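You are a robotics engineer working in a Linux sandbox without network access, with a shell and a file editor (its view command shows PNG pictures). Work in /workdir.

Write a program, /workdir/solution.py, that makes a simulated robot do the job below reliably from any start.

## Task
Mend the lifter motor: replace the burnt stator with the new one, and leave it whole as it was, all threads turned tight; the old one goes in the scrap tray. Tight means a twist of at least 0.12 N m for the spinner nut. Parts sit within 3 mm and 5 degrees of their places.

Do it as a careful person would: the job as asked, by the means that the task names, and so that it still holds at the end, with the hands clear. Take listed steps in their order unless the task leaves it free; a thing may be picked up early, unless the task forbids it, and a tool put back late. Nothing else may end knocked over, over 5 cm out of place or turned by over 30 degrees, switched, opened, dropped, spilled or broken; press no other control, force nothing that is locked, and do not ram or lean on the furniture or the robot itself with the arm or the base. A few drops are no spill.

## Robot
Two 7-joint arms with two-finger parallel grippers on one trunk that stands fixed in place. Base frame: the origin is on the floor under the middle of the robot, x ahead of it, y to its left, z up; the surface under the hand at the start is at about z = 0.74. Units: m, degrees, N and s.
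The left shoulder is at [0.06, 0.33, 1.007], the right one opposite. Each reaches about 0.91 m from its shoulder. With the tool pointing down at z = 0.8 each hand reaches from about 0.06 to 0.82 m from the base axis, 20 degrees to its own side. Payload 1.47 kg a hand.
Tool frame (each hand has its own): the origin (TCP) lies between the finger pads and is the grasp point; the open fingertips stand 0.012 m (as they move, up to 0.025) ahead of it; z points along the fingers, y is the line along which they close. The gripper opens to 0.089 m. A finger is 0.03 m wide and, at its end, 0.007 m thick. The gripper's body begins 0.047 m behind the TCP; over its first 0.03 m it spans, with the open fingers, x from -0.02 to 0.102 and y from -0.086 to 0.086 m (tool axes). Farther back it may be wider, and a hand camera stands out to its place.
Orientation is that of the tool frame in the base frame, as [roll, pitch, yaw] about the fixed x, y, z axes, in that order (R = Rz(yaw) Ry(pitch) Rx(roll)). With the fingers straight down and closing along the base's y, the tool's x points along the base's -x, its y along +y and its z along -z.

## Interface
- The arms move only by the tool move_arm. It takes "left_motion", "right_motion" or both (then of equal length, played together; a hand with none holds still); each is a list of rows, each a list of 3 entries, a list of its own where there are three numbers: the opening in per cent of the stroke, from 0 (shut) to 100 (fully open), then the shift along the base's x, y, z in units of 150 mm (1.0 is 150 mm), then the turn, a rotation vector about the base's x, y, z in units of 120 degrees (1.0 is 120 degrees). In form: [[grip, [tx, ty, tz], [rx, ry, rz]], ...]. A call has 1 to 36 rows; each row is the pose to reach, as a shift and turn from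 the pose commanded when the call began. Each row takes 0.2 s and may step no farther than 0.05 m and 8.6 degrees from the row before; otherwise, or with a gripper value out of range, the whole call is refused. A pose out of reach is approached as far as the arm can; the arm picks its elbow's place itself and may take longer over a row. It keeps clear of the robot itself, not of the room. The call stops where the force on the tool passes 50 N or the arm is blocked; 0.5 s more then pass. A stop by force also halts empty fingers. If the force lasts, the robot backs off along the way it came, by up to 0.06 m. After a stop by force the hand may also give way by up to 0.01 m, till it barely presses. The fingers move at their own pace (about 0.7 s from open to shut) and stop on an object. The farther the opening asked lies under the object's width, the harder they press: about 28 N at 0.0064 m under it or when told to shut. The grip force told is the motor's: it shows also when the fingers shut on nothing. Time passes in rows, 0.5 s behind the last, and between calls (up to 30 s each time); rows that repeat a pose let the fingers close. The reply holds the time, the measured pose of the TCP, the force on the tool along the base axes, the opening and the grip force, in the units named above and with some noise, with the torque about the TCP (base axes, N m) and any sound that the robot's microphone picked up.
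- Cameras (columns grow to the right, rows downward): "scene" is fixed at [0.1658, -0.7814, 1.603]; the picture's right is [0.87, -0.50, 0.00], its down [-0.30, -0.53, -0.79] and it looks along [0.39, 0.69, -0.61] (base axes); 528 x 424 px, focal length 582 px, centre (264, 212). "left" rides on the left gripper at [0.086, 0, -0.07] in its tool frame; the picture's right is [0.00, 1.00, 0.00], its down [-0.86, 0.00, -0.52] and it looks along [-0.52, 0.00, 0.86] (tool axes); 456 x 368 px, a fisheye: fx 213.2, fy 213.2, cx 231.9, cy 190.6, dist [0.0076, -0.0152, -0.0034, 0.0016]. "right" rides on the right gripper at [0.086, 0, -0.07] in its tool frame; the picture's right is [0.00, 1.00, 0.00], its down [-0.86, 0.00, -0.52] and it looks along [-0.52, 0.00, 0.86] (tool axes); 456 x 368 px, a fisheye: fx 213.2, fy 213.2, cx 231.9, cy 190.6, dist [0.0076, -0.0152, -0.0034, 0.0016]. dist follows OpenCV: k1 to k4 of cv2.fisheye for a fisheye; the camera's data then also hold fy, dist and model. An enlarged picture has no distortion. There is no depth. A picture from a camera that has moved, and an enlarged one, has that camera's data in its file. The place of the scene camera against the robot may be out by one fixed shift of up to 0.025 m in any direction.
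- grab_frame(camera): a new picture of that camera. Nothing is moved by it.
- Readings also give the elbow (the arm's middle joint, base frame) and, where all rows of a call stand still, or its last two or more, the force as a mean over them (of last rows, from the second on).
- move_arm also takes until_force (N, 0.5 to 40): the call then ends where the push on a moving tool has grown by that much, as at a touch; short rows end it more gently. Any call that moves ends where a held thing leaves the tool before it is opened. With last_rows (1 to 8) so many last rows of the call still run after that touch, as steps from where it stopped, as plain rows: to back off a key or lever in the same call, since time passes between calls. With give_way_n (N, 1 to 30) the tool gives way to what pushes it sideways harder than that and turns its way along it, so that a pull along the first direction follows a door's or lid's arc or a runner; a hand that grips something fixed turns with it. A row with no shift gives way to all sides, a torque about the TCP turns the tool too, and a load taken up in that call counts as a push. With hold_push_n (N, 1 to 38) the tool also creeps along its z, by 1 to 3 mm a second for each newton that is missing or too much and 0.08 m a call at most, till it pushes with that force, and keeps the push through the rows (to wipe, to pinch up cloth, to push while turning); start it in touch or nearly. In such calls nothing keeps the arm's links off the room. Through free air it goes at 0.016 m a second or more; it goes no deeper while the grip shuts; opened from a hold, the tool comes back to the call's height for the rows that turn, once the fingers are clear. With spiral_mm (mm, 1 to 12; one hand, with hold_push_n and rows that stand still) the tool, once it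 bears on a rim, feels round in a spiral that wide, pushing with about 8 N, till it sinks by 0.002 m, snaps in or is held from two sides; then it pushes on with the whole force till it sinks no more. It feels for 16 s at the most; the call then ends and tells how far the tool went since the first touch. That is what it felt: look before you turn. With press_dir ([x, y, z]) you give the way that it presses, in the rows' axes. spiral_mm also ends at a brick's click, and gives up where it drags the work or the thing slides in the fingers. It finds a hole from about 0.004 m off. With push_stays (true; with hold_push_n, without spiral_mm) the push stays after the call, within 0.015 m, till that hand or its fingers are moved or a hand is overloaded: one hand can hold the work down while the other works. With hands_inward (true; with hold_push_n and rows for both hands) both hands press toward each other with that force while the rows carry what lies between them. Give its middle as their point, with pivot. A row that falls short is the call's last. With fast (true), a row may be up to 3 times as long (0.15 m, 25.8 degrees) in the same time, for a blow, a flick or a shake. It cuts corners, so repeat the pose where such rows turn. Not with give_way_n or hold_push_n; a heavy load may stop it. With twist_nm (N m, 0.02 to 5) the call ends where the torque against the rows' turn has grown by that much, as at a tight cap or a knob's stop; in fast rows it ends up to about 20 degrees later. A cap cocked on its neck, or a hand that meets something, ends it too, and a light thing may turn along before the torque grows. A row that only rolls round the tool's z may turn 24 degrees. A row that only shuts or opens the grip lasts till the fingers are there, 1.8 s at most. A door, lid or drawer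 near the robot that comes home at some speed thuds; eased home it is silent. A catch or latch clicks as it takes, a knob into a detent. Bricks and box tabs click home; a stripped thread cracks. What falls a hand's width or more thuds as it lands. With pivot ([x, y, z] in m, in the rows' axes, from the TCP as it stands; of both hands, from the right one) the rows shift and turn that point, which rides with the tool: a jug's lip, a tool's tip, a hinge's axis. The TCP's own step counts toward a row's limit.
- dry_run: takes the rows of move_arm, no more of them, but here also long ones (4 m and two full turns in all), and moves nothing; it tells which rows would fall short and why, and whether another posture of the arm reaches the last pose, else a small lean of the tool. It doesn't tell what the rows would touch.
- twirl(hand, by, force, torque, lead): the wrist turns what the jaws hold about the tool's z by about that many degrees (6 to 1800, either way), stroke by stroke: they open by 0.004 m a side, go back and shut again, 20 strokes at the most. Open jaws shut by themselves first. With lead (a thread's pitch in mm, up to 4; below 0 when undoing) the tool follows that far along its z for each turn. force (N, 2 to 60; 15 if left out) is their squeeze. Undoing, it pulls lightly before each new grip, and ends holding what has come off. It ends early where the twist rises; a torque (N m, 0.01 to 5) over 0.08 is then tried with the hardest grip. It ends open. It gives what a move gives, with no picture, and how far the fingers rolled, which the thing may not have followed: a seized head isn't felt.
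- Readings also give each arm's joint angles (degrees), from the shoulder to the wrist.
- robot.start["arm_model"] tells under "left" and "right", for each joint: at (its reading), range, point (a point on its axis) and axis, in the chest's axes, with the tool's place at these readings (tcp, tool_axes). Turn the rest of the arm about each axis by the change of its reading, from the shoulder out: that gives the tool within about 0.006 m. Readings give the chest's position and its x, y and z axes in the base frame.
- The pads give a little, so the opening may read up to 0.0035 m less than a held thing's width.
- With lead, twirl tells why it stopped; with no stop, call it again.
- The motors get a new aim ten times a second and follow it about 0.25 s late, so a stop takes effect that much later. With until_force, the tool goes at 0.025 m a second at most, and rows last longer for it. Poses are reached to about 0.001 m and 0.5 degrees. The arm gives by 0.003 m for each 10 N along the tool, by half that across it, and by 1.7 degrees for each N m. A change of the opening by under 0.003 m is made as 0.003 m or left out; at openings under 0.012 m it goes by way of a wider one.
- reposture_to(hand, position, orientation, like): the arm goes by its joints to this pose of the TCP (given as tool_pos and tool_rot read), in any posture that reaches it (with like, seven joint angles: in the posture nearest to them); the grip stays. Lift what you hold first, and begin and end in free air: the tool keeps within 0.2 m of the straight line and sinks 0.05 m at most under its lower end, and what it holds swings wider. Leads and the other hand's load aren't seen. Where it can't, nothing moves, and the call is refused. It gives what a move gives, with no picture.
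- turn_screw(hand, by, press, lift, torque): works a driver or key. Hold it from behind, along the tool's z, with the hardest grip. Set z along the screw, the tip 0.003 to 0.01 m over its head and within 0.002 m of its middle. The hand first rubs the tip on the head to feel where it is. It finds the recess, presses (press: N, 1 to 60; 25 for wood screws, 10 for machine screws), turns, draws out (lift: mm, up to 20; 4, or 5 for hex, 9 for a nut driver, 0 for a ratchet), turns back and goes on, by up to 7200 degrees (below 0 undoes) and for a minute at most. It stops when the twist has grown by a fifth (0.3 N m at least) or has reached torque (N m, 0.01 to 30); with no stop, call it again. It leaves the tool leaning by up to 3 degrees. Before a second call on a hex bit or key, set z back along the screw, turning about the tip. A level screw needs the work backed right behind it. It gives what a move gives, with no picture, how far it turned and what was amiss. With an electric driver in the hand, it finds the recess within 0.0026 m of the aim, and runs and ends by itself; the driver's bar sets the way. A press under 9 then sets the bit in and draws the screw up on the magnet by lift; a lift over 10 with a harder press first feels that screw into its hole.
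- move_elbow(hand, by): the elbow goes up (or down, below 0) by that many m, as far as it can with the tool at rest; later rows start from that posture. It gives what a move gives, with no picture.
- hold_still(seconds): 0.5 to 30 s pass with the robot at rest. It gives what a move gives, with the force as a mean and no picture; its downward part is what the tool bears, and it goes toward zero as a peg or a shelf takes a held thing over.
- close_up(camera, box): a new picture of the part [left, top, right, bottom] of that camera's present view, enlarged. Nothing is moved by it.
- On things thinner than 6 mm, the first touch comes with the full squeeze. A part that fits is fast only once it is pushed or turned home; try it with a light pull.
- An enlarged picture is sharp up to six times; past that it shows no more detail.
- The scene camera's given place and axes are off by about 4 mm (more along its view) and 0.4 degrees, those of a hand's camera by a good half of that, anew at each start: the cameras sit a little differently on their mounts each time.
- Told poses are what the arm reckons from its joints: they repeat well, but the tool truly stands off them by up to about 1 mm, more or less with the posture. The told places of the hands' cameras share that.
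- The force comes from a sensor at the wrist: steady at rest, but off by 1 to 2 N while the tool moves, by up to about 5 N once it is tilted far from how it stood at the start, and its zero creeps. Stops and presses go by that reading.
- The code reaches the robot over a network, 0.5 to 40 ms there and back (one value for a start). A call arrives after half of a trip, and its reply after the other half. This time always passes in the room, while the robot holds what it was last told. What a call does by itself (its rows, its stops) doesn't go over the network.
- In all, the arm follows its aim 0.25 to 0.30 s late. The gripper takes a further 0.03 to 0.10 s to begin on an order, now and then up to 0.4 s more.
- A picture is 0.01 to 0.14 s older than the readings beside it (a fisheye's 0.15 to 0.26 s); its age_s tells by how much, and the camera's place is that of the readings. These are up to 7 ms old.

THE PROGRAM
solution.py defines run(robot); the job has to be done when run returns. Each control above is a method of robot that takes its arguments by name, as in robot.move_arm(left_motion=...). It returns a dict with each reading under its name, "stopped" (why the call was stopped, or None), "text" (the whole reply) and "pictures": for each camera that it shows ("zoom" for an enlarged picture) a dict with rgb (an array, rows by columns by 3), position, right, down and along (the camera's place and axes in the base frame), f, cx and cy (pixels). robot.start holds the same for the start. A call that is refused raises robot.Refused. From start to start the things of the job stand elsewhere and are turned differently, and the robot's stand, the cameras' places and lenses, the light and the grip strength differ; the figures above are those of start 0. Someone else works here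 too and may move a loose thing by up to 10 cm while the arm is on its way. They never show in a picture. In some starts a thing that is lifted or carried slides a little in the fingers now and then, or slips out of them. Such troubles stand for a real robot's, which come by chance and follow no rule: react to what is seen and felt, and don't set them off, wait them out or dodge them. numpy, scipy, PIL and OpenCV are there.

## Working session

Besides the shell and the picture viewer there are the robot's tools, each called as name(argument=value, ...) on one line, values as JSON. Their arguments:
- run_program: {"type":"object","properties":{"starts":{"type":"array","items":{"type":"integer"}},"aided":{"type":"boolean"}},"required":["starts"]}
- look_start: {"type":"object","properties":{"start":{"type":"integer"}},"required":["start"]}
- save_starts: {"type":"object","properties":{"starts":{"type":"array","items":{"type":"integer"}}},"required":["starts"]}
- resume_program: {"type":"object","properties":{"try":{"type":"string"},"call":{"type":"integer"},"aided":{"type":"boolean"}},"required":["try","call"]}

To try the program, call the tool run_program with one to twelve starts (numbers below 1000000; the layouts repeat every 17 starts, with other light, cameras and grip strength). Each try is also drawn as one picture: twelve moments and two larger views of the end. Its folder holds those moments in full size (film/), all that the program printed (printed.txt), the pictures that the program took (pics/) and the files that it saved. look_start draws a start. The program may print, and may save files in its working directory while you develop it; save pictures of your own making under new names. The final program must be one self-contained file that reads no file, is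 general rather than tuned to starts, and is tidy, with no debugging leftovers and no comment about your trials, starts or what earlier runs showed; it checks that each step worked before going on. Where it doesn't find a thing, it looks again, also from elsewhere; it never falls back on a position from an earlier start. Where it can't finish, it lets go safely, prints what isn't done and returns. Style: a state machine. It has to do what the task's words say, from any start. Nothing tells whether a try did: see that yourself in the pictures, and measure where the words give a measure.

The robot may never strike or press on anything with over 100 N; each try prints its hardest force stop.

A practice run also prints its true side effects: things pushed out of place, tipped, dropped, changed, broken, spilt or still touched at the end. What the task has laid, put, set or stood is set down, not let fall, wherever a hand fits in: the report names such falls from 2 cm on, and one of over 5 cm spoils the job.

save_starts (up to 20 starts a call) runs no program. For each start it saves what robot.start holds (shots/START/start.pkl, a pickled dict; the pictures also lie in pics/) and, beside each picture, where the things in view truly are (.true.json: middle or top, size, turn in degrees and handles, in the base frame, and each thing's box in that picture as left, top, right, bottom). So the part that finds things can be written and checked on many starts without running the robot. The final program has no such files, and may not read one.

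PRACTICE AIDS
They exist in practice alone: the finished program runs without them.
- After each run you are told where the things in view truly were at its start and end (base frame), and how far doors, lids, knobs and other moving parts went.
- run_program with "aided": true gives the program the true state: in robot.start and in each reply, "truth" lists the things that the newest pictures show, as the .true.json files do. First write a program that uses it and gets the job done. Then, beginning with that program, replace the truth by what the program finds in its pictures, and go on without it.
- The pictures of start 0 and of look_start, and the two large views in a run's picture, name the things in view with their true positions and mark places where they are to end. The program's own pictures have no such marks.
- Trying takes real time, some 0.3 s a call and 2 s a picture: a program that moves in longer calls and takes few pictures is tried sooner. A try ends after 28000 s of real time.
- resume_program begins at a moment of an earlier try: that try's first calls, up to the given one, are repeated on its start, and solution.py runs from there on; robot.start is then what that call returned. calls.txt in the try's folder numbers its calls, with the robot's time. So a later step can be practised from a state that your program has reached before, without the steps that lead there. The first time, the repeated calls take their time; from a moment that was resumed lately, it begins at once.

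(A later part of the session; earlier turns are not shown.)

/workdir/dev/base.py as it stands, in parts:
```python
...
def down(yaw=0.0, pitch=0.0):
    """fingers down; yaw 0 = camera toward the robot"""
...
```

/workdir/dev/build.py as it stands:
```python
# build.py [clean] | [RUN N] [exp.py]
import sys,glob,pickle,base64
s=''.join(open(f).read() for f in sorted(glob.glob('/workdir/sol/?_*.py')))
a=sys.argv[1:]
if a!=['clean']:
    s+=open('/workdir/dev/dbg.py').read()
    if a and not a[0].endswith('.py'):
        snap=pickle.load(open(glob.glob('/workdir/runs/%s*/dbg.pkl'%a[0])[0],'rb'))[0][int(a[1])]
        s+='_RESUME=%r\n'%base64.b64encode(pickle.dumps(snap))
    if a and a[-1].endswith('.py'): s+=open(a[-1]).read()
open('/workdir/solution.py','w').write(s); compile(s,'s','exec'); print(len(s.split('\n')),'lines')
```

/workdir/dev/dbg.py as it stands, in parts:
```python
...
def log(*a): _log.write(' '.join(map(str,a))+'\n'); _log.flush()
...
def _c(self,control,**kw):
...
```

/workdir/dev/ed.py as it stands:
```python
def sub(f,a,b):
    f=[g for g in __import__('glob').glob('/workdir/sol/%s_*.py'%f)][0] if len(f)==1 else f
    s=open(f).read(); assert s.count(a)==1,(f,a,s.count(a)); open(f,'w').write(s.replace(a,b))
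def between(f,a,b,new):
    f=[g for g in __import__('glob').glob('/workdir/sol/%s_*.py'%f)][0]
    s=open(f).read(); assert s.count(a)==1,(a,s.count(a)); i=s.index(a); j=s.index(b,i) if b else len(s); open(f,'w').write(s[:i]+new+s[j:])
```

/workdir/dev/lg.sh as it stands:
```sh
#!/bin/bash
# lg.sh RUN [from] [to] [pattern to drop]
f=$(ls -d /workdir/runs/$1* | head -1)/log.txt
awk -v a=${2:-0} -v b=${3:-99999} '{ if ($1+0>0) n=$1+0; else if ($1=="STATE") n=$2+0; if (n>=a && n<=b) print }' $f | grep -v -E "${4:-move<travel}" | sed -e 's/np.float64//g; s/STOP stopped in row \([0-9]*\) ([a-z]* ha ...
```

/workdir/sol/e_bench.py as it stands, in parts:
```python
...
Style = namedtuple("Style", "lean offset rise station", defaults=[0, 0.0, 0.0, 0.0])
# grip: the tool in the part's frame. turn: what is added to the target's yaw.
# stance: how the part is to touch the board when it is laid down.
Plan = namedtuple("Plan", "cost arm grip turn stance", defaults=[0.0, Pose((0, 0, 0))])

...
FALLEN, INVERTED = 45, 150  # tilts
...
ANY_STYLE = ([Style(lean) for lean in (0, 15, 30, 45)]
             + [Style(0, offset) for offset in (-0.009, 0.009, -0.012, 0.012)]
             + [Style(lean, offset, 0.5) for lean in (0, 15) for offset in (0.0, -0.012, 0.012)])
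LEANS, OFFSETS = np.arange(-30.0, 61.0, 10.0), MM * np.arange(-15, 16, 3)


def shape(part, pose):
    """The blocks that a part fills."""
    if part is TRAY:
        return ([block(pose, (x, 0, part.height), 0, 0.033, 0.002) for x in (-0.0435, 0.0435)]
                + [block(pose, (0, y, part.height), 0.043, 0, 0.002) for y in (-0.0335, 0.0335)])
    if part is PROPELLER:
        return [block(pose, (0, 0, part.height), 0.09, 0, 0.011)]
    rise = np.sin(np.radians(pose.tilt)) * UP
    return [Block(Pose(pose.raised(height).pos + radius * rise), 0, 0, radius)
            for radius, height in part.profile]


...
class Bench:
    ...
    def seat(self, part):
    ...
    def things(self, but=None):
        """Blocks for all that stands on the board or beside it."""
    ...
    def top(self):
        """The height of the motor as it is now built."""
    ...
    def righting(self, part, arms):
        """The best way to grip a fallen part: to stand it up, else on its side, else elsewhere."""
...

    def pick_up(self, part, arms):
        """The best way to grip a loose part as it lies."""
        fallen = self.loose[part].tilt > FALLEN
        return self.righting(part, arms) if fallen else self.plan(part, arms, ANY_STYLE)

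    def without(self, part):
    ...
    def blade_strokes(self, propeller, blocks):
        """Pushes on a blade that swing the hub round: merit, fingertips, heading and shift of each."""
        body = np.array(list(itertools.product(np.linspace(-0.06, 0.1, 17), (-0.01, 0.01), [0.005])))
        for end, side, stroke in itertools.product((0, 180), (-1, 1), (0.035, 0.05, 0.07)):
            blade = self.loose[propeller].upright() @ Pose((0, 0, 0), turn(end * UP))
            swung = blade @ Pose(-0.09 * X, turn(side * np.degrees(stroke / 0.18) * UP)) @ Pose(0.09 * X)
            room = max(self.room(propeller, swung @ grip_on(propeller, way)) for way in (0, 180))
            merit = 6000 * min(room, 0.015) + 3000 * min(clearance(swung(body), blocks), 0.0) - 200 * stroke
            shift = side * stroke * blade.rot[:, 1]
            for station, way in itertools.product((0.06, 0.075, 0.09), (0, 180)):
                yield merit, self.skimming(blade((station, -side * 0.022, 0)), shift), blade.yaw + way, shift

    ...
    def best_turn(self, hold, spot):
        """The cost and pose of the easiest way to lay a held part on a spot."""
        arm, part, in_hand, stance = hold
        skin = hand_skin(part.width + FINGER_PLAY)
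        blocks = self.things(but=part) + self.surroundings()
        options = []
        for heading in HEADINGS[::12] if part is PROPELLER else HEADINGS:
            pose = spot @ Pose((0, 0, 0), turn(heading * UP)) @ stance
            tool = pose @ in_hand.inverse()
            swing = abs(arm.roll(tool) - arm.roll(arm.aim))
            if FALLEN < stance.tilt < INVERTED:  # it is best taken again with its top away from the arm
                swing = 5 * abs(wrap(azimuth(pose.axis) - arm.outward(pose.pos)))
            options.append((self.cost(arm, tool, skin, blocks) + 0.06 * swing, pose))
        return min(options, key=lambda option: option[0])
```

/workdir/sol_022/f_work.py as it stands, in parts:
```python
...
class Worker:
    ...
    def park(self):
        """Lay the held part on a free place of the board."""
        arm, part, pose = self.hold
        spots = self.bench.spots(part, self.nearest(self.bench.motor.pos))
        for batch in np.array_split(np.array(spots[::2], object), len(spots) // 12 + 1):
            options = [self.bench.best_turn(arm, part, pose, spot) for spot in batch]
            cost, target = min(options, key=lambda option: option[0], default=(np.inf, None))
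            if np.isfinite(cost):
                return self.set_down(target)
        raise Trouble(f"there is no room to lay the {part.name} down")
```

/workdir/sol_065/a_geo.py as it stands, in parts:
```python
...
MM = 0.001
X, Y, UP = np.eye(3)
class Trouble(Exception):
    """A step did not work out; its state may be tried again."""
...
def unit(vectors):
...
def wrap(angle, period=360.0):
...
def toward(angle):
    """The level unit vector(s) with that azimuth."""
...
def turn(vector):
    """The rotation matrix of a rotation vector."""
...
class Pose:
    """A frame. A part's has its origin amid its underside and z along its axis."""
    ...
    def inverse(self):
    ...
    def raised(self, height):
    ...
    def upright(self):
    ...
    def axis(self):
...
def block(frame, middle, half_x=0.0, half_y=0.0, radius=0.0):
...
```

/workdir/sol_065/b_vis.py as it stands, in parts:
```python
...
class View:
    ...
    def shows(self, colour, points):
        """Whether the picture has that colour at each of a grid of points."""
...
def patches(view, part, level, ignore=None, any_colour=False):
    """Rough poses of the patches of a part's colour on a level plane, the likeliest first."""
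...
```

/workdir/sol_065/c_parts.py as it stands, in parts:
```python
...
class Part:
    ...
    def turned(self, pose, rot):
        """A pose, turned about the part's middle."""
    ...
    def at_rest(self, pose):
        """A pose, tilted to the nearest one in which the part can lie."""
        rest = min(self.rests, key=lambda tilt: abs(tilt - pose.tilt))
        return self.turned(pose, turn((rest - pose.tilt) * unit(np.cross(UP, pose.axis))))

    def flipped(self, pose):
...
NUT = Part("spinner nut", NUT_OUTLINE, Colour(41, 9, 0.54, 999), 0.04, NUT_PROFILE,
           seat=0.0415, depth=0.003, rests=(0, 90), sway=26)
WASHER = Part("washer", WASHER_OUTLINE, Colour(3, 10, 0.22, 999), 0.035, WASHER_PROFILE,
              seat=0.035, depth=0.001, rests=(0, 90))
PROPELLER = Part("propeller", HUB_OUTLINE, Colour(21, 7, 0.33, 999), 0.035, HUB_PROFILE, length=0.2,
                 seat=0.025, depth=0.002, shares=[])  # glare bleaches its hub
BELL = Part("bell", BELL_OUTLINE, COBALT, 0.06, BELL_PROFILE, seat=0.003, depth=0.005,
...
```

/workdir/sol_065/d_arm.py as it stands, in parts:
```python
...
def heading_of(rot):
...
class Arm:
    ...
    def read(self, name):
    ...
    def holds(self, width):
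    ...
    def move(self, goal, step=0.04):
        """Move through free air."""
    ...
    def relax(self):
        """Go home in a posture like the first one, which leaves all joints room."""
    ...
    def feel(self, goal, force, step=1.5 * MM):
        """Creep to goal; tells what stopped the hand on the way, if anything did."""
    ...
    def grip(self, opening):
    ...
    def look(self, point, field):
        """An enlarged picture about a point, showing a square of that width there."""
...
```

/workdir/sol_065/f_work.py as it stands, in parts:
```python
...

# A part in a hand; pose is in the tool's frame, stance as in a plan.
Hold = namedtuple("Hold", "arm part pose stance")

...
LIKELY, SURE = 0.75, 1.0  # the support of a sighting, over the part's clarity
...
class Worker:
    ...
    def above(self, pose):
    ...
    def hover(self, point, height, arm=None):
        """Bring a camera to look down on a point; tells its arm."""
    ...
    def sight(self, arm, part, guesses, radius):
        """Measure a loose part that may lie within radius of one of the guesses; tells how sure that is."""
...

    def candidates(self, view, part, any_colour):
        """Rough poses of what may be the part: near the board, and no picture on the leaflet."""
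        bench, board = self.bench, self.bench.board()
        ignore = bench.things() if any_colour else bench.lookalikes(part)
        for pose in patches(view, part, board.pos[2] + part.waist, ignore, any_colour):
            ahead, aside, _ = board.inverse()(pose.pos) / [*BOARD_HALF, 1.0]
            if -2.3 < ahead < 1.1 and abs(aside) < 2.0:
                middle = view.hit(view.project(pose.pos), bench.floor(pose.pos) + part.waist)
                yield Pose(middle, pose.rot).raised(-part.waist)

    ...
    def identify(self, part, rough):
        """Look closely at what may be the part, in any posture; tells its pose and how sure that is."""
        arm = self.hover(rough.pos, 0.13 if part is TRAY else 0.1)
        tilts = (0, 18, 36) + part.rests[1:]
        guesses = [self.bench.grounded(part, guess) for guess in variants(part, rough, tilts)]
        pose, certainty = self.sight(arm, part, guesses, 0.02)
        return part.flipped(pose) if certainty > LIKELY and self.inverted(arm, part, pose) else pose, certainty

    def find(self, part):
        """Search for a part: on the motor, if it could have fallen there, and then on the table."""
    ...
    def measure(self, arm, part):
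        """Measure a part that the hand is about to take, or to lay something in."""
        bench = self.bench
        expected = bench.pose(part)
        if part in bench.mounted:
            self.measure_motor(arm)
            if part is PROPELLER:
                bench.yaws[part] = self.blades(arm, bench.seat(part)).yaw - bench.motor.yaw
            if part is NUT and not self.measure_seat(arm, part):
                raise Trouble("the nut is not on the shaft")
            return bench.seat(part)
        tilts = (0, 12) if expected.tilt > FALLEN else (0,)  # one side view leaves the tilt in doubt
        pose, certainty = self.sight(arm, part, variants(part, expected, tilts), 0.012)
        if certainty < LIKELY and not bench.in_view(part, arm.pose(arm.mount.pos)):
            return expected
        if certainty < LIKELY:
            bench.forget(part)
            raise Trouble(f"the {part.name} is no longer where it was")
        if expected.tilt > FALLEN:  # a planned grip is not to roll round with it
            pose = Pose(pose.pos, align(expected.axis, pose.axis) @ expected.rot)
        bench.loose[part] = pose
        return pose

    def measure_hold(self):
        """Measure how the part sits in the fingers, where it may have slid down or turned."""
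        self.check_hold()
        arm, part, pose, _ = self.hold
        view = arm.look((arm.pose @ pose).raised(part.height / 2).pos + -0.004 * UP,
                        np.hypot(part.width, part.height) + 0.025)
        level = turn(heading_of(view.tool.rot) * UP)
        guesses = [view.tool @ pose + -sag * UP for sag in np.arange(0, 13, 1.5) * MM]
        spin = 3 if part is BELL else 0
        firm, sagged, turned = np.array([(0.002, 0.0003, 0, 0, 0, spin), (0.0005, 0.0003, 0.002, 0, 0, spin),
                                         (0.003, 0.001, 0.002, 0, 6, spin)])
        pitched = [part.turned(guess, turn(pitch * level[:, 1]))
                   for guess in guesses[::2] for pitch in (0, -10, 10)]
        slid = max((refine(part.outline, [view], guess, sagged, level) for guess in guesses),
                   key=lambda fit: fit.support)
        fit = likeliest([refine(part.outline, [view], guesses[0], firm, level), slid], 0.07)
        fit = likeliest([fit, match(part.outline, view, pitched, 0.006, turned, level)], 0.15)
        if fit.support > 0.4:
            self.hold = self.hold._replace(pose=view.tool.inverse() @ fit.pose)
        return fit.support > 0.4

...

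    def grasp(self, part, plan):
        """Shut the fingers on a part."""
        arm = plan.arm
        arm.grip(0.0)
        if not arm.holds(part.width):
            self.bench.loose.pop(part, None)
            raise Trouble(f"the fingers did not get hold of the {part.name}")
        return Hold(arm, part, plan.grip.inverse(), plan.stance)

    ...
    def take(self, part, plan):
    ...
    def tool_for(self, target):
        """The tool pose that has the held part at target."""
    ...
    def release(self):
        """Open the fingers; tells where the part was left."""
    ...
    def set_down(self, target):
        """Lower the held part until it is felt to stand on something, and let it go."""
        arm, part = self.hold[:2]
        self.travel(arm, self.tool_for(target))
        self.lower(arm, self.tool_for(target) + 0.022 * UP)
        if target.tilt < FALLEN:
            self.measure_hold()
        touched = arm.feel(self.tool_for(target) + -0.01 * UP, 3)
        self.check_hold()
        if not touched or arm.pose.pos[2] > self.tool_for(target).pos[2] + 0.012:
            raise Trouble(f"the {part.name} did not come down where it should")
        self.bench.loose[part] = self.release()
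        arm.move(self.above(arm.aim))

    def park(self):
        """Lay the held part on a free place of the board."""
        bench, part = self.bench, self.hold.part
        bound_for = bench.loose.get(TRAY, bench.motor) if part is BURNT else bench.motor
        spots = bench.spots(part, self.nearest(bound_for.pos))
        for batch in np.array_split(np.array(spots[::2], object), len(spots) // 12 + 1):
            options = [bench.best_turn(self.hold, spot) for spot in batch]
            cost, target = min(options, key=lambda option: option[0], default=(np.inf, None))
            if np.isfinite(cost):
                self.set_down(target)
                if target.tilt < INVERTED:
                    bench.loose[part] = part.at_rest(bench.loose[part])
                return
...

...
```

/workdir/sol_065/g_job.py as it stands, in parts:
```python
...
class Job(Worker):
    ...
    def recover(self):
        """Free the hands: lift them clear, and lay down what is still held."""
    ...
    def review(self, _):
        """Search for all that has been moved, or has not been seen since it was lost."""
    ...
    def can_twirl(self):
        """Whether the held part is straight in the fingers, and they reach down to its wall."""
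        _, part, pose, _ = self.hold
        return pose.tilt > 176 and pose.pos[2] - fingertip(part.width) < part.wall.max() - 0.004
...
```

```bash
cd /workdir && grep -h "grip<pull_off" runs/05[0-9]*/log.txt runs/066*/log.txt 2>/dev/null | grep -o " g [-0-9.]*" | sort | uniq -c; python - <<'E'
exec(open('dev/ed.py').read())
sub('c','''                 seat=0.025, depth=0.002, shares=[])  # glare bleaches its hub''','''                 seat=0.025, depth=0.002, bevel=4.5, shares=[])  # glare bleaches its hub''')
sub('e','''LEANS, OFFSETS =''','''BY_A_BLADE = [Style(lean, station=side * station)
              for station in (0.033, 0.05, 0.07) for side in (-1, 1) for lean in (0, 20)]
BLADE = 0.004  # its width between the pads
LEANS, OFFSETS =''')
sub('e','''def shape(part, pose):''','''def face_up(pose):
    """The propeller's pose, rolled about its blades until it lies flat with its top up."""
    along = pose.rot[:, 0]
    across = unit(np.cross(UP, along))
    return PROPELLER.turned(pose, np.column_stack([along, across, np.cross(along, across)]) @ pose.rot.T)


def shape(part, pose):''')
sub('e','''        return [block(pose, (0, 0, part.height), 0.09, 0, 0.011)]''','''        return [block(face_up(pose), (0, 0, part.height), 0.09, 0, 0.011)]''')
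sub('e','''    def pick_up(self, part, arms):
        """The best way to grip a loose part as it lies."""
        fallen = self.loose[part].tilt > FALLEN
        return self.righting(part, arms) if fallen else self.plan(part, arms, ANY_STYLE)
''','''    def by_a_blade(self, arms):
        """The best way to grip the propeller by a blade, and to lay it down so that it falls top up.

        The blade's twist rolls it flat between the pads, and always the same way round. That puts
        the hub on edge; the hand is to roll it back from there, or onward if it lay on its top.
        """
        pose, bench = self.loose[PROPELLER], self.without(PROPELLER)
        flat = bench.loose[PROPELLER] = face_up(pose)
        plan = bench.plan(PROPELLER, arms, BY_A_BLADE)
        if plan:
            roll = 25 * np.sign(plan.grip.pos[0] * pose.axis[2])
            stance = PROPELLER.stance(turn(roll * X) @ flat.rot.T @ pose.rot)
            return plan._replace(grip=pose.inverse() @ flat @ plan.grip, stance=stance)

    def pick_up(self, part, arms):
        """The best way to grip a loose part as it lies."""
        fallen = self.loose[part].tilt > FALLEN
        if part is PROPELLER:
            return not fallen and self.plan(part, arms, ANY_STYLE) or self.by_a_blade(arms)
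        return self.righting(part, arms) if fallen else self.plan(part, arms, ANY_STYLE)
''')
sub('f','''        pose, certainty = self.sight(arm, part, guesses, 0.02)
        return part.flipped(pose) if''','''        pose, certainty = self.sight(arm, part, guesses, 0.02)
        if part is PROPELLER and certainty < LIKELY:
            return self.on_edge(arm, rough)
        return part.flipped(pose) if''')
sub('f','''    def candidates(self, view''','''    def on_edge(self, arm, rough):
        """A propeller whose hub shows no face may stand on edge; tells its pose and how sure that is."""
        middle = PROPELLER.middle(rough) + 0.005 * UP
        view = arm.look(middle, 0.24)
        strips = patches(view, PROPELLER, middle[2], self.bench.things())
        if not strips:
            return rough, 0.0
        cover = view.shows(PROPELLER.colour, strips[0](np.linspace(-0.09 * X, 0.09 * X, 40))[None]).mean()
        return (strips[0] @ Pose((0, 0, 0), turn(90 * X))).raised(-PROPELLER.waist), 0.85 * cover

    def candidates(self, view''')
sub('f','''            return bench.seat(part)
        tilts =''','''            return bench.seat(part)
        if part is PROPELLER and FALLEN < expected.tilt < INVERTED:
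            return expected
        tilts =''')
sub('f','''        arm.grip(0.0)
        if not arm.holds(part.width):
            self.bench.loose.pop''','''        arm.grip(0.0)
        if not self.has(arm, part):
            self.bench.loose.pop''')
sub('f','''    def grasp(self, part, plan):''','''    def has(self, arm, part):
        return arm.holds(part.width) or part is PROPELLER and arm.holds(BLADE)

    def grasp(self, part, plan):''')
sub('f','''        if not arm.holds(part.width):
            self.hold = None
            raise Trouble(f"the {part.name} slipped''','''        if not self.has(arm, part):
            self.hold = None
            raise Trouble(f"the {part.name} slipped''')
sub('f','''        if target.tilt < FALLEN:
            self.measure_hold()''','''        if arm.holds(BLADE):
            return self.tip_over(target)
        if target.tilt < FALLEN:
            self.measure_hold()''')
sub('f','''    def park(self):''','''    def tip_over(self, target):
        """Stand the propeller on edge, and tip it over to the side to which the hand leans."""
        arm, tool = self.hold.arm, self.tool_for(target)
        way = unit(np.copysign(1.0, tool.rot[2, 1]) * tool.rot[:, 1] * [1, 1, 0])
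        arm.feel(tool + -0.006 * UP, 3)
        self.hold = None
        arm.grip(0.012)
        arm.feel(tool + (0.022 * way + 0.01 * UP), 4, step=2 * MM)
        arm.move(self.above(arm.aim))
        self.bench.loose[PROPELLER] = face_up(target) + 0.01 * way
        self.find(PROPELLER)

    def park(self):''')
sub('c','''        rest = min(self.rests,''','''        rest = min(self.rests,''')
E
sed -n '/def park/,/^    def let_down/p' sol/f_work.py
```

```text
     28  g 0.0
    def park(self):
        """Lay the held part on a free place of the board."""
        bench, part = self.bench, self.hold.part
        bound_for = bench.loose.get(TRAY, bench.motor) if part is BURNT else bench.motor
        spots = bench.spots(part, self.nearest(bound_for.pos))
        for batch in np.array_split(np.array(spots[::2], object), len(spots) // 12 + 1):
            options = [bench.best_turn(self.hold, spot) for spot in batch]
            cost, target = min(options, key=lambda option: option[0], default=(np.inf, None))
            if np.isfinite(cost):
                self.set_down(target)
                if target.tilt < INVERTED:
                    bench.loose[part] = part.at_rest(bench.loose[part])
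                return
        raise Trouble(f"there is no room to lay the {part.name} down")

    def let_down(self):
```

```bash
cd /workdir && python - <<'E'
exec(open('dev/ed.py').read())
sub('e','''            roll = 25 * np.sign(plan.grip.pos[0] * pose.axis[2])
            stance = PROPELLER.stance(turn(roll * X) @ flat.rot.T @ pose.rot)
''','''            roll = np.copysign(25, plan.grip.pos[0] * pose.axis[2])
            stance = Pose(0.016 * UP, turn(roll * X) @ flat.rot.T @ pose.rot).raised(-PROPELLER.waist)
''')
sub('e','''blade = self.loose[propeller].upright() @''','''blade = face_up(self.loose[propeller]) @''')
sub('f','''        way = unit(np.copysign(1.0, tool.rot[2, 1]) * tool.rot[:, 1] * [1, 1, 0])
        arm.feel(tool + -0.006 * UP, 3)
''','''        way = toward(heading_of(tool.rot) + np.copysign(90, tool.rot[2, 1]))
        arm.feel(tool + -0.012 * UP, 3)
''')
sub('f','''        arm.feel(tool + (0.022 * way + 0.01 * UP), 4, step=2 * MM)
''','''        arm.feel(tool + 0.022 * way, 4, step=2 * MM)
''')
sub('f','''        self.bench.loose[part] = self.release()
''','''        left = self.release()
        self.bench.loose[part] = left if target.tilt > INVERTED else part.at_rest(left)
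''')
sub('f','''                self.set_down(target)
                if target.tilt < INVERTED:
                    bench.loose[part] = part.at_rest(bench.loose[part])
                return
''','''                return self.set_down(target)
''')
E
cat > dev/x_blade.py <<'E'
_REC=[]
def _EXPERIMENT(j):
    b=j.bench
    for a in j.arms: a.aim=a.pose; a.opening=a.gap
    for p in (PROPELLER,NUT,WASHER): b.loose.pop(p,None)
    j.review(None)
    P=PROPELLER; rng=np.random.default_rng(1); T=lambda:_T['lifter propeller']
    all_styles=list(BY_A_BLADE); sp=b.spots
    def spots(part,fitter):
        s=sp(part,fitter); k=rng.integers(50); return s[k:]
    b.spots=spots
    tip=j.tip_over; info={}
    def tip_over(target):
        a=j.hold.arm; a.look(a.pose.raised(0.02).pos,0.16); info.update(held=T()['tilt'],gap=a.gap,target=face_up(target)); tip(target)
    j.tip_over=tip_over
    for k in range(_ROUNDS):
        st=(0.033,0.05,0.07)[k//3%3]
        was=T()['tilt']; want=0
        if k%3==1 and b.loose[P].tilt<FALLEN: b.loose[P]=P.flipped(b.loose[P]); want=180
        BY_A_BLADE[:]=[s for s in all_styles if abs(s.station)==st]
        plan=b.by_a_blade(j.arms)
        BY_A_BLADE[:]=all_styles
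        plan=plan or b.by_a_blade(j.arms)
        if not plan: log('NOPLAN'); break
        station=(face_up(b.loose[P]).inverse()@b.loose[P]@plan.grip).pos[0]
        try: j.take(P,plan); j.park()
        except Trouble as e:
            log('LOST',e); j.recover(); j.relax()
            try: j.find(P)
            except Trouble as e: log('LOST',e); break
        j.relax()
        log('ROUND',k,plan.arm.side,'station %.3f'%station,'gap',info.get('gap'),'tilt',was,info.get('held'),T()['tilt'],'want',want,'seen %.0f'%b.loose[P].tilt,'moved',info and np.round(info['target'].inverse()(T()['centre'])/MM),'yaw',info and round(wrap(T()['yaw']-info['target'].yaw,180)))
        a=j.hover(b.loose[P].pos,0.1); p=face_up(b.loose[P])
        for f in (0.04,0.24):
            v=a.look(p.raised(0.01).pos,f); _REC.append(dict(pic=dict(_c.pic),eye=v.eye,bal=a.balance,pose=(p.pos,p.rot),tilt=T()['tilt'],field=f))
        _pk.dump(_REC,open('rec.pkl','wb'))
_ROUNDS=18
E
python dev/build.py 066 199 dev/x_blade.py
```

```text
2086 lines
```

resume_program(try="065_start4104", call=198, aided=true)

```text
start 4104: the program ran to its end; ended at 1078 s after 394 calls; force stops 0; side effects: none; picture: runs/074_start4104/film.png
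truly, at the start (base frame, m): new stator middle [0.745, -0.095, 0.761], turned -43.0 degrees; lifter propeller middle [0.69, 0.08, 0.808], turned -90.0 degrees; propeller washer middle [0.69, 0.08, 0.816], turned -90.0 degrees; motor bell middle [0.69, 0.08, 0.804], turned -90.0 degrees; spinner nut middle [0.69, 0.08, 0.832], turned -90.0 degrees; scrap tray top [0.784, 0.05, 0.758], turned 30.0 degrees; motor boom middle [0.69, 0.145, 0.774], turned -90.0 degrees; motor repair board middle [0.69, 0.08, 0.755], turned -90.0 degrees; scrap tray middle [0.784, 0.05, 0.766], turned 30.0 degrees
truly, at the end (base frame, m): new stator middle [0.691, 0.08, 0.785], turned -31.0 degrees; lifter propeller middle [0.562, -0.01, 0.763], turned -91.0 degrees; propeller washer middle [0.6, -0.051, 0.757], turned -98.0 degrees; motor bell middle [0.69, 0.08, 0.804], turned -90.0 degrees; spinner nut middle [0.609, 0.01, 0.766], turned -111.0 degrees; burnt stator middle [0.784, 0.049, 0.765], turned -120.0 degrees; scrap tray top [0.784, 0.05, 0.758], turned 30.0 degrees; motor repair board middle [0.69, 0.08, 0.755], turned -90.0 degrees; motor boom middle [0.69, 0.145, 0.774], turned -90.0 degrees; scrap tray middle [0.784, 0.05, 0.766], turned 30.0 degrees; video plug middle [0.504, 0.708, 0.746], turned 90.0 degrees
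```

```bash
cd /workdir && grep -E "ROUND|LOST|NOPLAN|PRINT|Error|BEVEL prop" runs/074*/log.txt | cut -c1-220
```

```text
  210 BEVEL propeller 0.00 true tilt 0
  247 BEVEL propeller 0.00 true tilt 0
ROUND 0 right station -0.033 gap 0.0021 tilt 0 47 0 want 0 seen 0 moved [-1.  7. -7.] yaw 5
ROUND 1 right station -0.033 gap 0.0025 tilt 0 97 103 want 180 seen 90 moved [ 1.  1. -2.] yaw 0
  349 BEVEL propeller 0.70 true tilt 180
ROUND 2 right station -0.033 gap 0.0021 tilt 103 140 180 want 0 seen 180 moved [-7.  4. -7.] yaw 8
LOST the propeller slipped out of the fingers
  379 BEVEL propeller 0.00 true tilt 0
ROUND 3 right station -0.050 gap 0.0021 tilt 180 140 0 want 0 seen 0 moved [-192.   62.  -21.] yaw 57
LOST the right arm fell short of its goal
  446 BEVEL propeller 0.00 true tilt 0
ROUND 4 right station -0.050 gap 0.0021 tilt 0 140 0 want 180 seen 0 moved [-262.  202.  -21.] yaw -89
  475 BEVEL propeller 0.00 true tilt 0
ROUND 5 right station -0.050 gap 0.0011 tilt 0 53 0 want 0 seen 0 moved [ 3.  8. -7.] yaw 5
  504 BEVEL propeller 0.00 true tilt 0
ROUND 6 right station -0.070 gap 0.0011 tilt 0 54 0 want 0 seen 0 moved [-1.  9. -7.] yaw 7
ROUND 7 right station -0.070 gap 0.0008 tilt 0 107 90 want 180 seen 90 moved [ 0.  8. -3.] yaw -1
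NOPLAN
```

```bash
cd /workdir && W=200 dev/lg.sh 074 258 275 'move<travel|FIT' | tail -14; echo; W=330 dev/lg.sh 074 352 420 'FIT|feel<lower<reach|move<reach' | head -44; echo;  W=200 dev/lg.sh 074 514 530 'move<travel|FIT'
```

```text
 259 move<reach<take R 4 [0.6452, -0.023, 0.8121] [179.8, 0.0, 93.7] J7 -68.5 E1.17 F [0.02, 0.17, -0.03] g 0.0279 
 260 feel<reach<take R 15 [0.645, -0.0228, 0.7818] [179.9, 0.0, 93.7] J7 -68.5 E1.16 F [0.17, -0.01, -0.17] g 0.0279 {'uf': 4} 
 261 grip<grasp<take R 4 [0.6502, -0.0222, 0.7921] [178.8, -0.2, 93.6] J7 -68.4 E1.16 F [2.04, -0.68, 8.11] g 0.0025 
 262 move<lift<take R 5 [0.645, -0.0224, 0.8612] [179.9, 0.0, 93.7] J7 -67.9 E1.18 F [-0.23, -0.04, 0.02] g 0.0025 
 263 move<lift<take R 4 [0.6502, -0.0226, 0.8706] [178.8, -0.1, 93.8] J7 -68.0 E1.18 F [-0.07, 0.03, -0.13] g 0.0025 
 266 feel<lower<set_down R 18 [0.6409, 0.0423, 0.8131] [-155.0, 0.1, -90.1] J7 111.1 E1.16 F [-0.67, 0.1, -0.15] g 0.0025 {'uf': 6} 
 268 feel<tip_over<tip_over R 26 [0.6405, 0.0425, 0.7888] [-155.0, 0.1, -90.1] J7 110.9 E1.15 F [-0.4, 0.2, 0.2] g 0.0025 {'uf': 3} STOP stopped in row 18 (right hand): the force on the tool change 
 269 grip<tip_over<tip_over R 4 [0.6405, 0.0425, 0.7888] [-155.0, 0.1, -90.1] J7 110.9 E1.15 F [-0.74, 0.04, -0.03] g 0.012 
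 270 feel<tip_over<tip_over R 15 [0.6192, 0.0423, 0.7912] [-155.0, 0.1, -90.1] J7 111.5 E1.16 F [-0.56, -0.13, -0.05] g 0.012 {'uf': 4} 
 271 move<tip_over<tip_over R 6 [0.6188, 0.0424, 0.8709] [-155.0, 0.1, -90.1] J7 113.2 E1.19 F [-0.64, -0.23, 0.08] g 0.012 
 274 SEAT propeller False not 0.22 rise 9.8 yaw 89.6 true [0.751, 0.776]

 353 move<travel<reach R 16 [0.6535, -0.0759, 0.8709] [-179.9, 0.0, 98.5] J7 -49.8 E1.13 F [0.11, -0.25, -0.38] g 0.0276 
 361 feel<reach<take R 16 [0.6524, -0.0757, 0.7824] [-179.9, 0.0, 98.5] J7 -47.2 E1.10 F [0.03, -0.11, -0.2] g 0.0276 {'uf': 4} 
 362 grip<grasp<take R 4 [0.6543, -0.0748, 0.7886] [179.5, -0.3, 98.4] J7 -47.2 E1.10 F [0.48, -0.08, 5.58] g 0.0025 
 363 move<lift<take R 6 [0.6524, -0.0751, 0.8651] [-179.9, 0.0, 98.5] J7 -49.6 E1.13 F [-0.28, -0.19, -0.25] g 0.0004 
 364 move<lift<take R 4 [0.6547, -0.0756, 0.8707] [179.4, 0.0, 98.5] J7 -49.7 E1.14 F [-0.07, -0.17, -0.41] g 0.0004 
LOST the propeller slipped out of the fingers
 365 move<travel<travel R 18 [0.4803, -0.3602, 0.9995] [179.8, -14.9, 0.2] J7 26.8 E1.25 F [-0.64, -0.38, -0.61] g 0.0004 
 366 move<travel<approach_motor L 13 [0.6902, 0.0794, 0.8766] [179.8, -0.2, -21.5] J7 7.8 E1.16 F [0.17, 0.06, -0.37] g 0.0883 
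 367 SEAT propeller False not 0.24 rise 10.1 yaw 89.6 true [0.945, 1.022]
 368 move<travel<hover L 8 [0.5678, 0.1279, 0.9851] [180.0, -25.1, -21.5] J7 -0.8 E1.30 F [-1.0, -0.21, 0.15] g 0.0883 
 370 move<travel<hover L 10 [0.7855, 0.074, 0.8714] [180.0, -25.4, -19.4] J7 10.6 E1.15 F [-0.16, -0.52, -0.16] g 0.0883 
 373 move<travel<travel L 14 [0.4798, 0.3599, 1.0] [-180.0, -15.3, 0.2] J7 -10.8 E1.30 F [-1.07, -0.39, -0.12] g 0.0883 
 374 move<travel<hover R 9 [0.5678, -0.1376, 0.9852] [179.8, -25.1, 20.9] J7 19.0 E1.29 F [-0.27, 0.19, -0.75] g 0.0887 ['heard: thud']
 376 move<travel<hover R 7 [0.5339, -0.222, 0.8712] [179.8, -24.7, 13.1] J7 23.7 E1.29 F [-0.77, -0.4, -0.71] g 0.0887 
 379 BEVEL propeller 0.00 tt 0
 FOUND propeller [ 0.5884 -0.2115 0.7411] tilt 0 0.63*/0.63* was None err [0.4 0.5 1.1] tt 0
ROUND 3 right station -0.050 gap 0.0021 tilt 180 140 0 want 0 seen 0 moved [-192. 62. -21.] yaw 57
 380 move<travel<hover R 4 [0.5329, -0.2238, 0.8711] [179.8, -24.7, 13.1] J7 23.5 E1.30 F [-0.89, -0.11, -0.62] g 0.0887 
 PLAN propeller (104.4, 'right', 'head', -35, 'lean', 0, 'off', -50, 'turn', 0.0)
 383 move<travel<reach R 13 [0.6293, -0.24, 0.8712] [179.9, 0.0, -34.3] J7 62.1 E1.23 F [0.13, -0.33, -0.28] g 0.0283 
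 391 feel<reach<take R 15 [0.6305, -0.2419, 0.768] [179.9, 0.0, -34.8] J7 67.1 E1.19 F [0.0, -0.06, -0.38] g 0.0283 {'uf': 4} 
 392 grip<grasp<take R 4 [0.6334, -0.2399, 0.7756] [-179.5, -0.1, -34.8] J7 66.8 E1.19 F [0.17, 0.27, 7.56] g 0.0047 
 393 move<lift<take R 6 [0.6303, -0.2413, 0.8641] [179.9, 0.0, -34.8] J7 62.8 E1.22 F [-0.23, -0.17, -0.11] g 0.0011 
 394 move<lift<take R 4 [0.6338, -0.2404, 0.8708] [-179.6, 0.1, -34.8] J7 62.5 E1.22 F [-0.06, -0.27, -0.7] g 0.0011 
 395 move<travel<set_down R 22 [0.5984, 0.0142, 0.8712] [166.3, -0.1, 34.6] J7 33.6 E1.08 F [-0.3, 0.2, -0.6] g 0.0011 
 396 move<travel<set_down R 12 [0.5992, 0.014, 0.8713] [166.3, -0.1, 34.5] J7 33.5 E1.08 F [0.0, 0.0, -0.5] g 0.0004 
LOST the right arm fell short of its goal
 397 move<relax<relax R 7 [0.6002, 0.0124, 0.8823] [166.3, -0.1, 34.5] J7 32.8 E1.09 F [0.0, 0.1, -0.4] g 0.0004 
 398 move<relax<relax R 6 [0.6008, 0.0108, 0.8922] [166.5, -0.6, 34.0] J7 33.0 E1.10 F [-0.3, 0.1, -0.3] g 0.0004 
 399 relax<relax<recover R 0 [0.4798, -0.3598, 1.0003] [-179.9, -15.0, -0.3] J7 1.1 E1.30 F [-0.4, 0.0, -0.6] g 0.0004 {'position': [0.48, -0.3597, 1.0], 'orientation': [180.0, -14.999999999999996, 0.0], 'like': [30.0, -4.8, -0.2, 116.9, -0.1, 67.9, 0.0]} 
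 400 move<travel<travel R 4 [0.4796, -0.3596, 0.9994] [180.0, -15.0, 0.3] J7 0.6 E1.30 F [-0.37, 0.0, -0.54] g 0.0004 
 401 move<travel<approach_motor L 13 [0.6901, 0.0792, 0.8766] [179.9, -0.3, -21.6] J7 8.2 E1.16 F [-0.16, 0.18, -0.38] g 0.0883 
 402 SEAT propeller False not 0.19 rise -0.4 yaw 89.6 true [0.938, 0.983]
 403 move<travel<hover L 8 [0.5679, 0.1283, 0.9852] [179.9, -25.3, -21.6] J7 -1.5 E1.30 F [-1.2, -0.26, -0.13] g 0.0883 
 405 move<travel<hover L 10 [0.7856, 0.0735, 0.8709] [179.9, -25.0, -19.3] J7 11.9 E1.15 F [-0.21, -0.58, -0.31] g 0.0883 
 408 move<travel<travel L 14 [0.4799, 0.3595, 1.0004] [179.9, -15.2, 0.1] J7 -12.5 E1.30 F [-1.19, -0.21, -0.18] g 0.0883 
 409 move<travel<hover R 9 [0.5678, -0.1367, 0.985] [179.9, -25.2, 21.0] J7 0.0 E1.30 F [-0.51, 0.4, -0.42] g 0.0887 
 411 move<travel<hover R 9 [0.4628, -0.2835, 0.8714] [179.9, -25.1, 6.8] J7 5.8 E1.30 F [-0.87, -0.29, -0.34] g 0.0887 
 414 move<travel<travel R 7 [0.4795, -0.3596, 1.0003] [179.8, -15.1, 0.2] J7 0.2 E1.30 F [-0.67, -0.21, -0.33] g 0.0887 
 415 move<travel<hover L 7 [0.5604, 0.2661, 0.9856] [179.9, -25.2, -7.0] J7 -6.1 E1.30 F [-0.29, -0.59, 0.13] g 0.0883 
 417 move<travel<hover L 12 [0.7845, 0.0627, 0.871] [-180.0, -25.2, -20.4] J7 13.1 E1.14 F [-0.21, -0.46, 0.09] g 0.0883 
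 420 move<travel<hover L 13 [0.4118, 0.1392, 0.9856] [179.8, -25.2, -28.2] J7 -22.3 E1.27 F [-1.23, -0.22, -0.25] g 0.0883 

 516 move<reach<take R 4 [0.6467, -0.0499, 0.8137] [176.7, 0.8, 95.5] J7 -87.2 E1.16 F [0.3, -0.01, -0.36] g 0.0279 
 517 feel<reach<take R 15 [0.6467, -0.0501, 0.7839] [176.7, 0.8, 95.5] J7 -87.7 E1.15 F [0.28, -0.09, -0.14] g 0.0279 {'uf': 4} 
 518 grip<grasp<take R 4 [0.6494, -0.0501, 0.7918] [175.8, 0.6, 95.3] J7 -87.6 E1.16 F [0.17, -0.91, 6.93] g 0.0011 
 519 move<lift<take R 5 [0.646, -0.0501, 0.8633] [176.5, 1.0, 95.5] J7 -86.0 E1.18 F [0.16, -0.26, -0.03] g 0.0008 
 520 move<lift<take R 4 [0.6501, -0.0499, 0.8719] [175.9, 0.6, 95.5] J7 -86.1 E1.18 F [0.27, -0.15, -0.39] g 0.0008 
 522 feel<lower<set_down R 18 [0.58, -0.0801, 0.8129] [-155.0, 0.0, 90.1] J7 -82.9 E1.13 F [0.8, 0.0, 0.03] g 0.0008 {'uf': 6} 
 524 feel<tip_over<tip_over R 26 [0.5797, -0.0804, 0.788] [-155.0, 0.0, 90.0] J7 -83.3 E1.12 F [0.7, -0.1, -0.3] g 0.0008 {'uf': 3} STOP stopped in row 19 (right hand): the force on the tool change 
 525 grip<tip_over<tip_over R 4 [0.5796, -0.0803, 0.7884] [-155.0, 0.0, 90.1] J7 -83.3 E1.12 F [0.6, -0.12, 0.05] g 0.012 
 526 feel<tip_over<tip_over R 15 [0.6013, -0.0803, 0.7916] [-155.0, 0.0, 90.1] J7 -81.5 E1.10 F [0.6, -0.04, 0.16] g 0.012 {'uf': 4} 
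 527 move<tip_over<tip_over R 6 [0.6011, -0.0804, 0.872] [-155.0, 0.0, 90.1] J7 -78.6 E1.12 F [0.39, 0.07, 0.42] g 0.012 
 530 SEAT propeller False not 0.19 rise 0.3 yaw 89.6 true [0.749, 0.777]
```

```bash
cd /workdir && python - <<'E'
exec(open('dev/ed.py').read())
sub('e','''# stance: how the part is to touch the board when it is laid down.
Plan = namedtuple("Plan", "cost arm grip turn stance", defaults=[0.0, Pose((0, 0, 0))])''','''# stance: how the part is to touch the board when it is laid down. thin: too thin to be felt.
Plan = namedtuple("Plan", "cost arm grip turn stance thin", defaults=[0.0, Pose((0, 0, 0)), False])''')
sub('e','''BLADE = 0.004  # its width between the pads
''','')
sub('e','''np.copysign(25,''','''np.copysign(15,''')
sub('e','''Pose(0.016 * UP, turn(roll''','''Pose(0.0115 * UP, turn(roll''')
sub('e','''@ plan.grip, stance=stance)''','''@ plan.grip, stance=stance, thin=True)''')
sub('e','''        arm, part, in_hand, stance = hold
''','''        arm, part, in_hand, stance, _ = hold
''')
sub('f','''# A part in a hand; pose is in the tool's frame, stance as in a plan.
Hold = namedtuple("Hold", "arm part pose stance")''','''# A part in a hand; pose is in the tool's frame, stance and thin are as in a plan.
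Hold = namedtuple("Hold", "arm part pose stance thin")''')
sub('f','''    def has(self, arm, part):
        return arm.holds(part.width) or part is PROPELLER and arm.holds(BLADE)

''','')
sub('f','''        if not self.has(arm, part):
            self.bench.loose.pop''','''        if not (plan.thin or arm.holds(part.width)):
            self.bench.loose.pop''')
sub('f','''        if not self.has(arm, part):
            self.hold = None''','''        if not (self.hold.thin or arm.holds(part.width)):
            self.hold = None''')
sub('f','''plan.grip.inverse(), plan.stance)''','''plan.grip.inverse(), plan.stance, plan.thin)''')
sub('f','''        if arm.holds(BLADE):
''','''        if self.hold.thin:
''')
sub('f','''        arm.grip(0.012)
        arm.feel(tool + 0.022 * way, 4''','''        arm.grip(arm.gap + 0.012)
        arm.feel(tool + 0.025 * way, 4''')
import re
for f in ('sol/f_work.py','sol/g_job.py'):
    s=open(f).read(); s=s.replace('arm, part, pose, _ = self.hold','arm, part, pose = self.hold[:3]').replace('_, part, pose, _ = self.hold','_, part, pose = self.hold[:3]'); open(f,'w').write(s)
E
grep -n "self.hold\b.*=\|= self.hold\|= hold" sol/*.py; python dev/build.py 066 199 dev/x_blade.py
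```

```text
sol/e_bench.py:348:        arm, part, in_hand, stance, _ = hold
sol/f_work.py:33:        self.hold = None
sol/f_work.py:305:        arm, part, pose = self.hold[:3]
sol/f_work.py:320:            self.hold = self.hold._replace(pose=view.tool.inverse() @ fit.pose)
sol/f_work.py:369:        arm, part = hold[:2]
sol/f_work.py:373:        self.hold = hold
sol/f_work.py:377:                self.hold = None
sol/f_work.py:394:        arm, part = self.hold[:2]
sol/f_work.py:396:            self.hold = None
sol/f_work.py:405:        arm, tool = self.hold.arm, self.tool_for(target)
sol/f_work.py:411:        arm, part, pose = self.hold[:3]
sol/f_work.py:413:        self.hold = None
sol/f_work.py:419:        arm, part = self.hold[:2]
sol/f_work.py:436:        arm, tool = self.hold.arm, self.tool_for(target)
sol/f_work.py:439:        self.hold = None
sol/f_work.py:460:        arm = self.hold.arm
sol/g_job.py:276:        arm, part = self.hold[:2]
sol/g_job.py:293:        _, part, pose = self.hold[:3]
2082 lines
```

resume_program(try="065_start4104", call=198, aided=true)

```text
start 4104: the program ran to its end; ended at 1287 s after 500 calls; force stops 0; side effects: none; picture: runs/075_start4104/film.png
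truly, at the start (base frame, m): new stator middle [0.745, -0.095, 0.761], turned -43.0 degrees; lifter propeller middle [0.69, 0.08, 0.808], turned -90.0 degrees; propeller washer middle [0.69, 0.08, 0.816], turned -90.0 degrees; motor bell middle [0.69, 0.08, 0.804], turned -90.0 degrees; spinner nut middle [0.69, 0.08, 0.832], turned -90.0 degrees; scrap tray top [0.784, 0.05, 0.758], turned 30.0 degrees; motor boom middle [0.69, 0.145, 0.774], turned -90.0 degrees; motor repair board middle [0.69, 0.08, 0.755], turned -90.0 degrees; scrap tray middle [0.784, 0.05, 0.766], turned 30.0 degrees
truly, at the end (base frame, m): new stator middle [0.691, 0.08, 0.785], turned -31.0 degrees; lifter propeller middle [0.652, 0.147, 0.759], turned -88.0 degrees; propeller washer middle [0.6, -0.051, 0.757], turned -98.0 degrees; motor bell middle [0.691, 0.08, 0.804], turned -90.0 degrees; spinner nut middle [0.601, 0.01, 0.766], turned -117.0 degrees; burnt stator middle [0.784, 0.049, 0.765], turned -120.0 degrees; scrap tray top [0.784, 0.05, 0.758], turned 30.0 degrees; motor boom middle [0.691, 0.145, 0.774], turned -90.0 degrees; motor repair board middle [0.691, 0.08, 0.755], turned -90.0 degrees; scrap tray middle [0.784, 0.05, 0.766], turned 30.0 degrees; orange crew t-shirt middle [0.448, -0.5, 0.77], its own corners (two of the hem, then the upper outer ends) [[0.371, -0.479, 0.742], [0.437, -0.529, 0.745], [0.436, -0.586, 0.741], [0.393, -0.411, 0.741]], the middle of its top edge [0.547, -0.525, 0.749], 18% lying open; motor repair leaflet middle [0.962, 0.098, 0.873], turned -92.0 degrees
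```

```bash
cd /workdir && grep -E "ROUND|LOST|NOPLAN|PRINT|Error|BEVEL prop" runs/075*/log.txt | cut -c1-220
```

```text
  210 BEVEL propeller 0.00 true tilt 0
  247 BEVEL propeller 0.00 true tilt 0
ROUND 0 right station -0.033 gap 0.0021 tilt 0 57 0 want 0 seen 0 moved [-1.  7. -3.] yaw 5
  278 BEVEL propeller 0.92 true tilt 180
ROUND 1 right station -0.033 gap 0.0025 tilt 0 86 180 want 180 seen 180 moved [ -0. -13.  -3.] yaw -5
  305 BEVEL propeller 0.00 true tilt 7
ROUND 2 left station -0.033 gap 0.0015 tilt 180 99 7 want 0 seen 0 moved [ -0. -15.  -2.] yaw -4
  333 BEVEL propeller 0.00 true tilt 0
ROUND 3 left station -0.050 gap 0.0011 tilt 7 64 0 want 0 seen 0 moved [-0. 10. -3.] yaw 6
  361 BEVEL propeller 0.63 true tilt 180
ROUND 4 left station -0.050 gap 0.0011 tilt 0 92 180 want 180 seen 180 moved [  1. -10.  -3.] yaw -5
  393 BEVEL propeller 0.77 true tilt 180
ROUND 5 left station -0.054 gap 0.0 tilt 180 180 180 want 0 seen 180 moved [ -61. -212.   -3.] yaw -89
  421 BEVEL propeller 0.00 true tilt 0
ROUND 6 left station 0.050 gap 0.0008 tilt 180 96 0 want 0 seen 0 moved [ 1. 14. -3.] yaw -6
LOST the right arm fell short of its goal
ROUND 7 right station -0.070 gap 0.0008 tilt 0 97 103 want 180 seen 90 moved [0. 1. 2.] yaw 14
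  527 BEVEL propeller 0.00 true tilt 0
ROUND 8 right station -0.070 gap 0.0015 tilt 103 63 0 want 0 seen 0 moved [14.  8. -3.] yaw 3
  557 BEVEL propeller 0.00 true tilt 0
ROUND 9 left station -0.029 gap 0.0021 tilt 0 55 0 want 0 seen 0 moved [ 1.  6. -3.] yaw 3
  589 BEVEL propeller 0.68 true tilt 180
ROUND 10 right station -0.033 gap 0.0021 tilt 0 88 180 want 180 seen 180 moved [  2. -13.  -3.] yaw -1
  614 BEVEL propeller 0.00 true tilt 0
ROUND 11 left station 0.029 gap 0.0011 tilt 180 101 0 want 0 seen 0 moved [-0. 14. -3.] yaw -5
  641 BEVEL propeller 0.00 true tilt 0
ROUND 12 left station -0.050 gap 0.0011 tilt 0 63 0 want 0 seen 0 moved [-0.  8. -3.] yaw 5
  669 BEVEL propeller 0.65 true tilt 180
ROUND 13 left station -0.050 gap 0.0011 tilt 0 92 180 want 180 seen 180 moved [  3. -10.  -3.] yaw 5
  696 BEVEL propeller 0.97 true tilt 180
ROUND 14 left station -0.050 gap 0.0008 tilt 180 97 180 want 0 seen 180 moved [ 3. 12. -3.] yaw 2
NOPLAN
```

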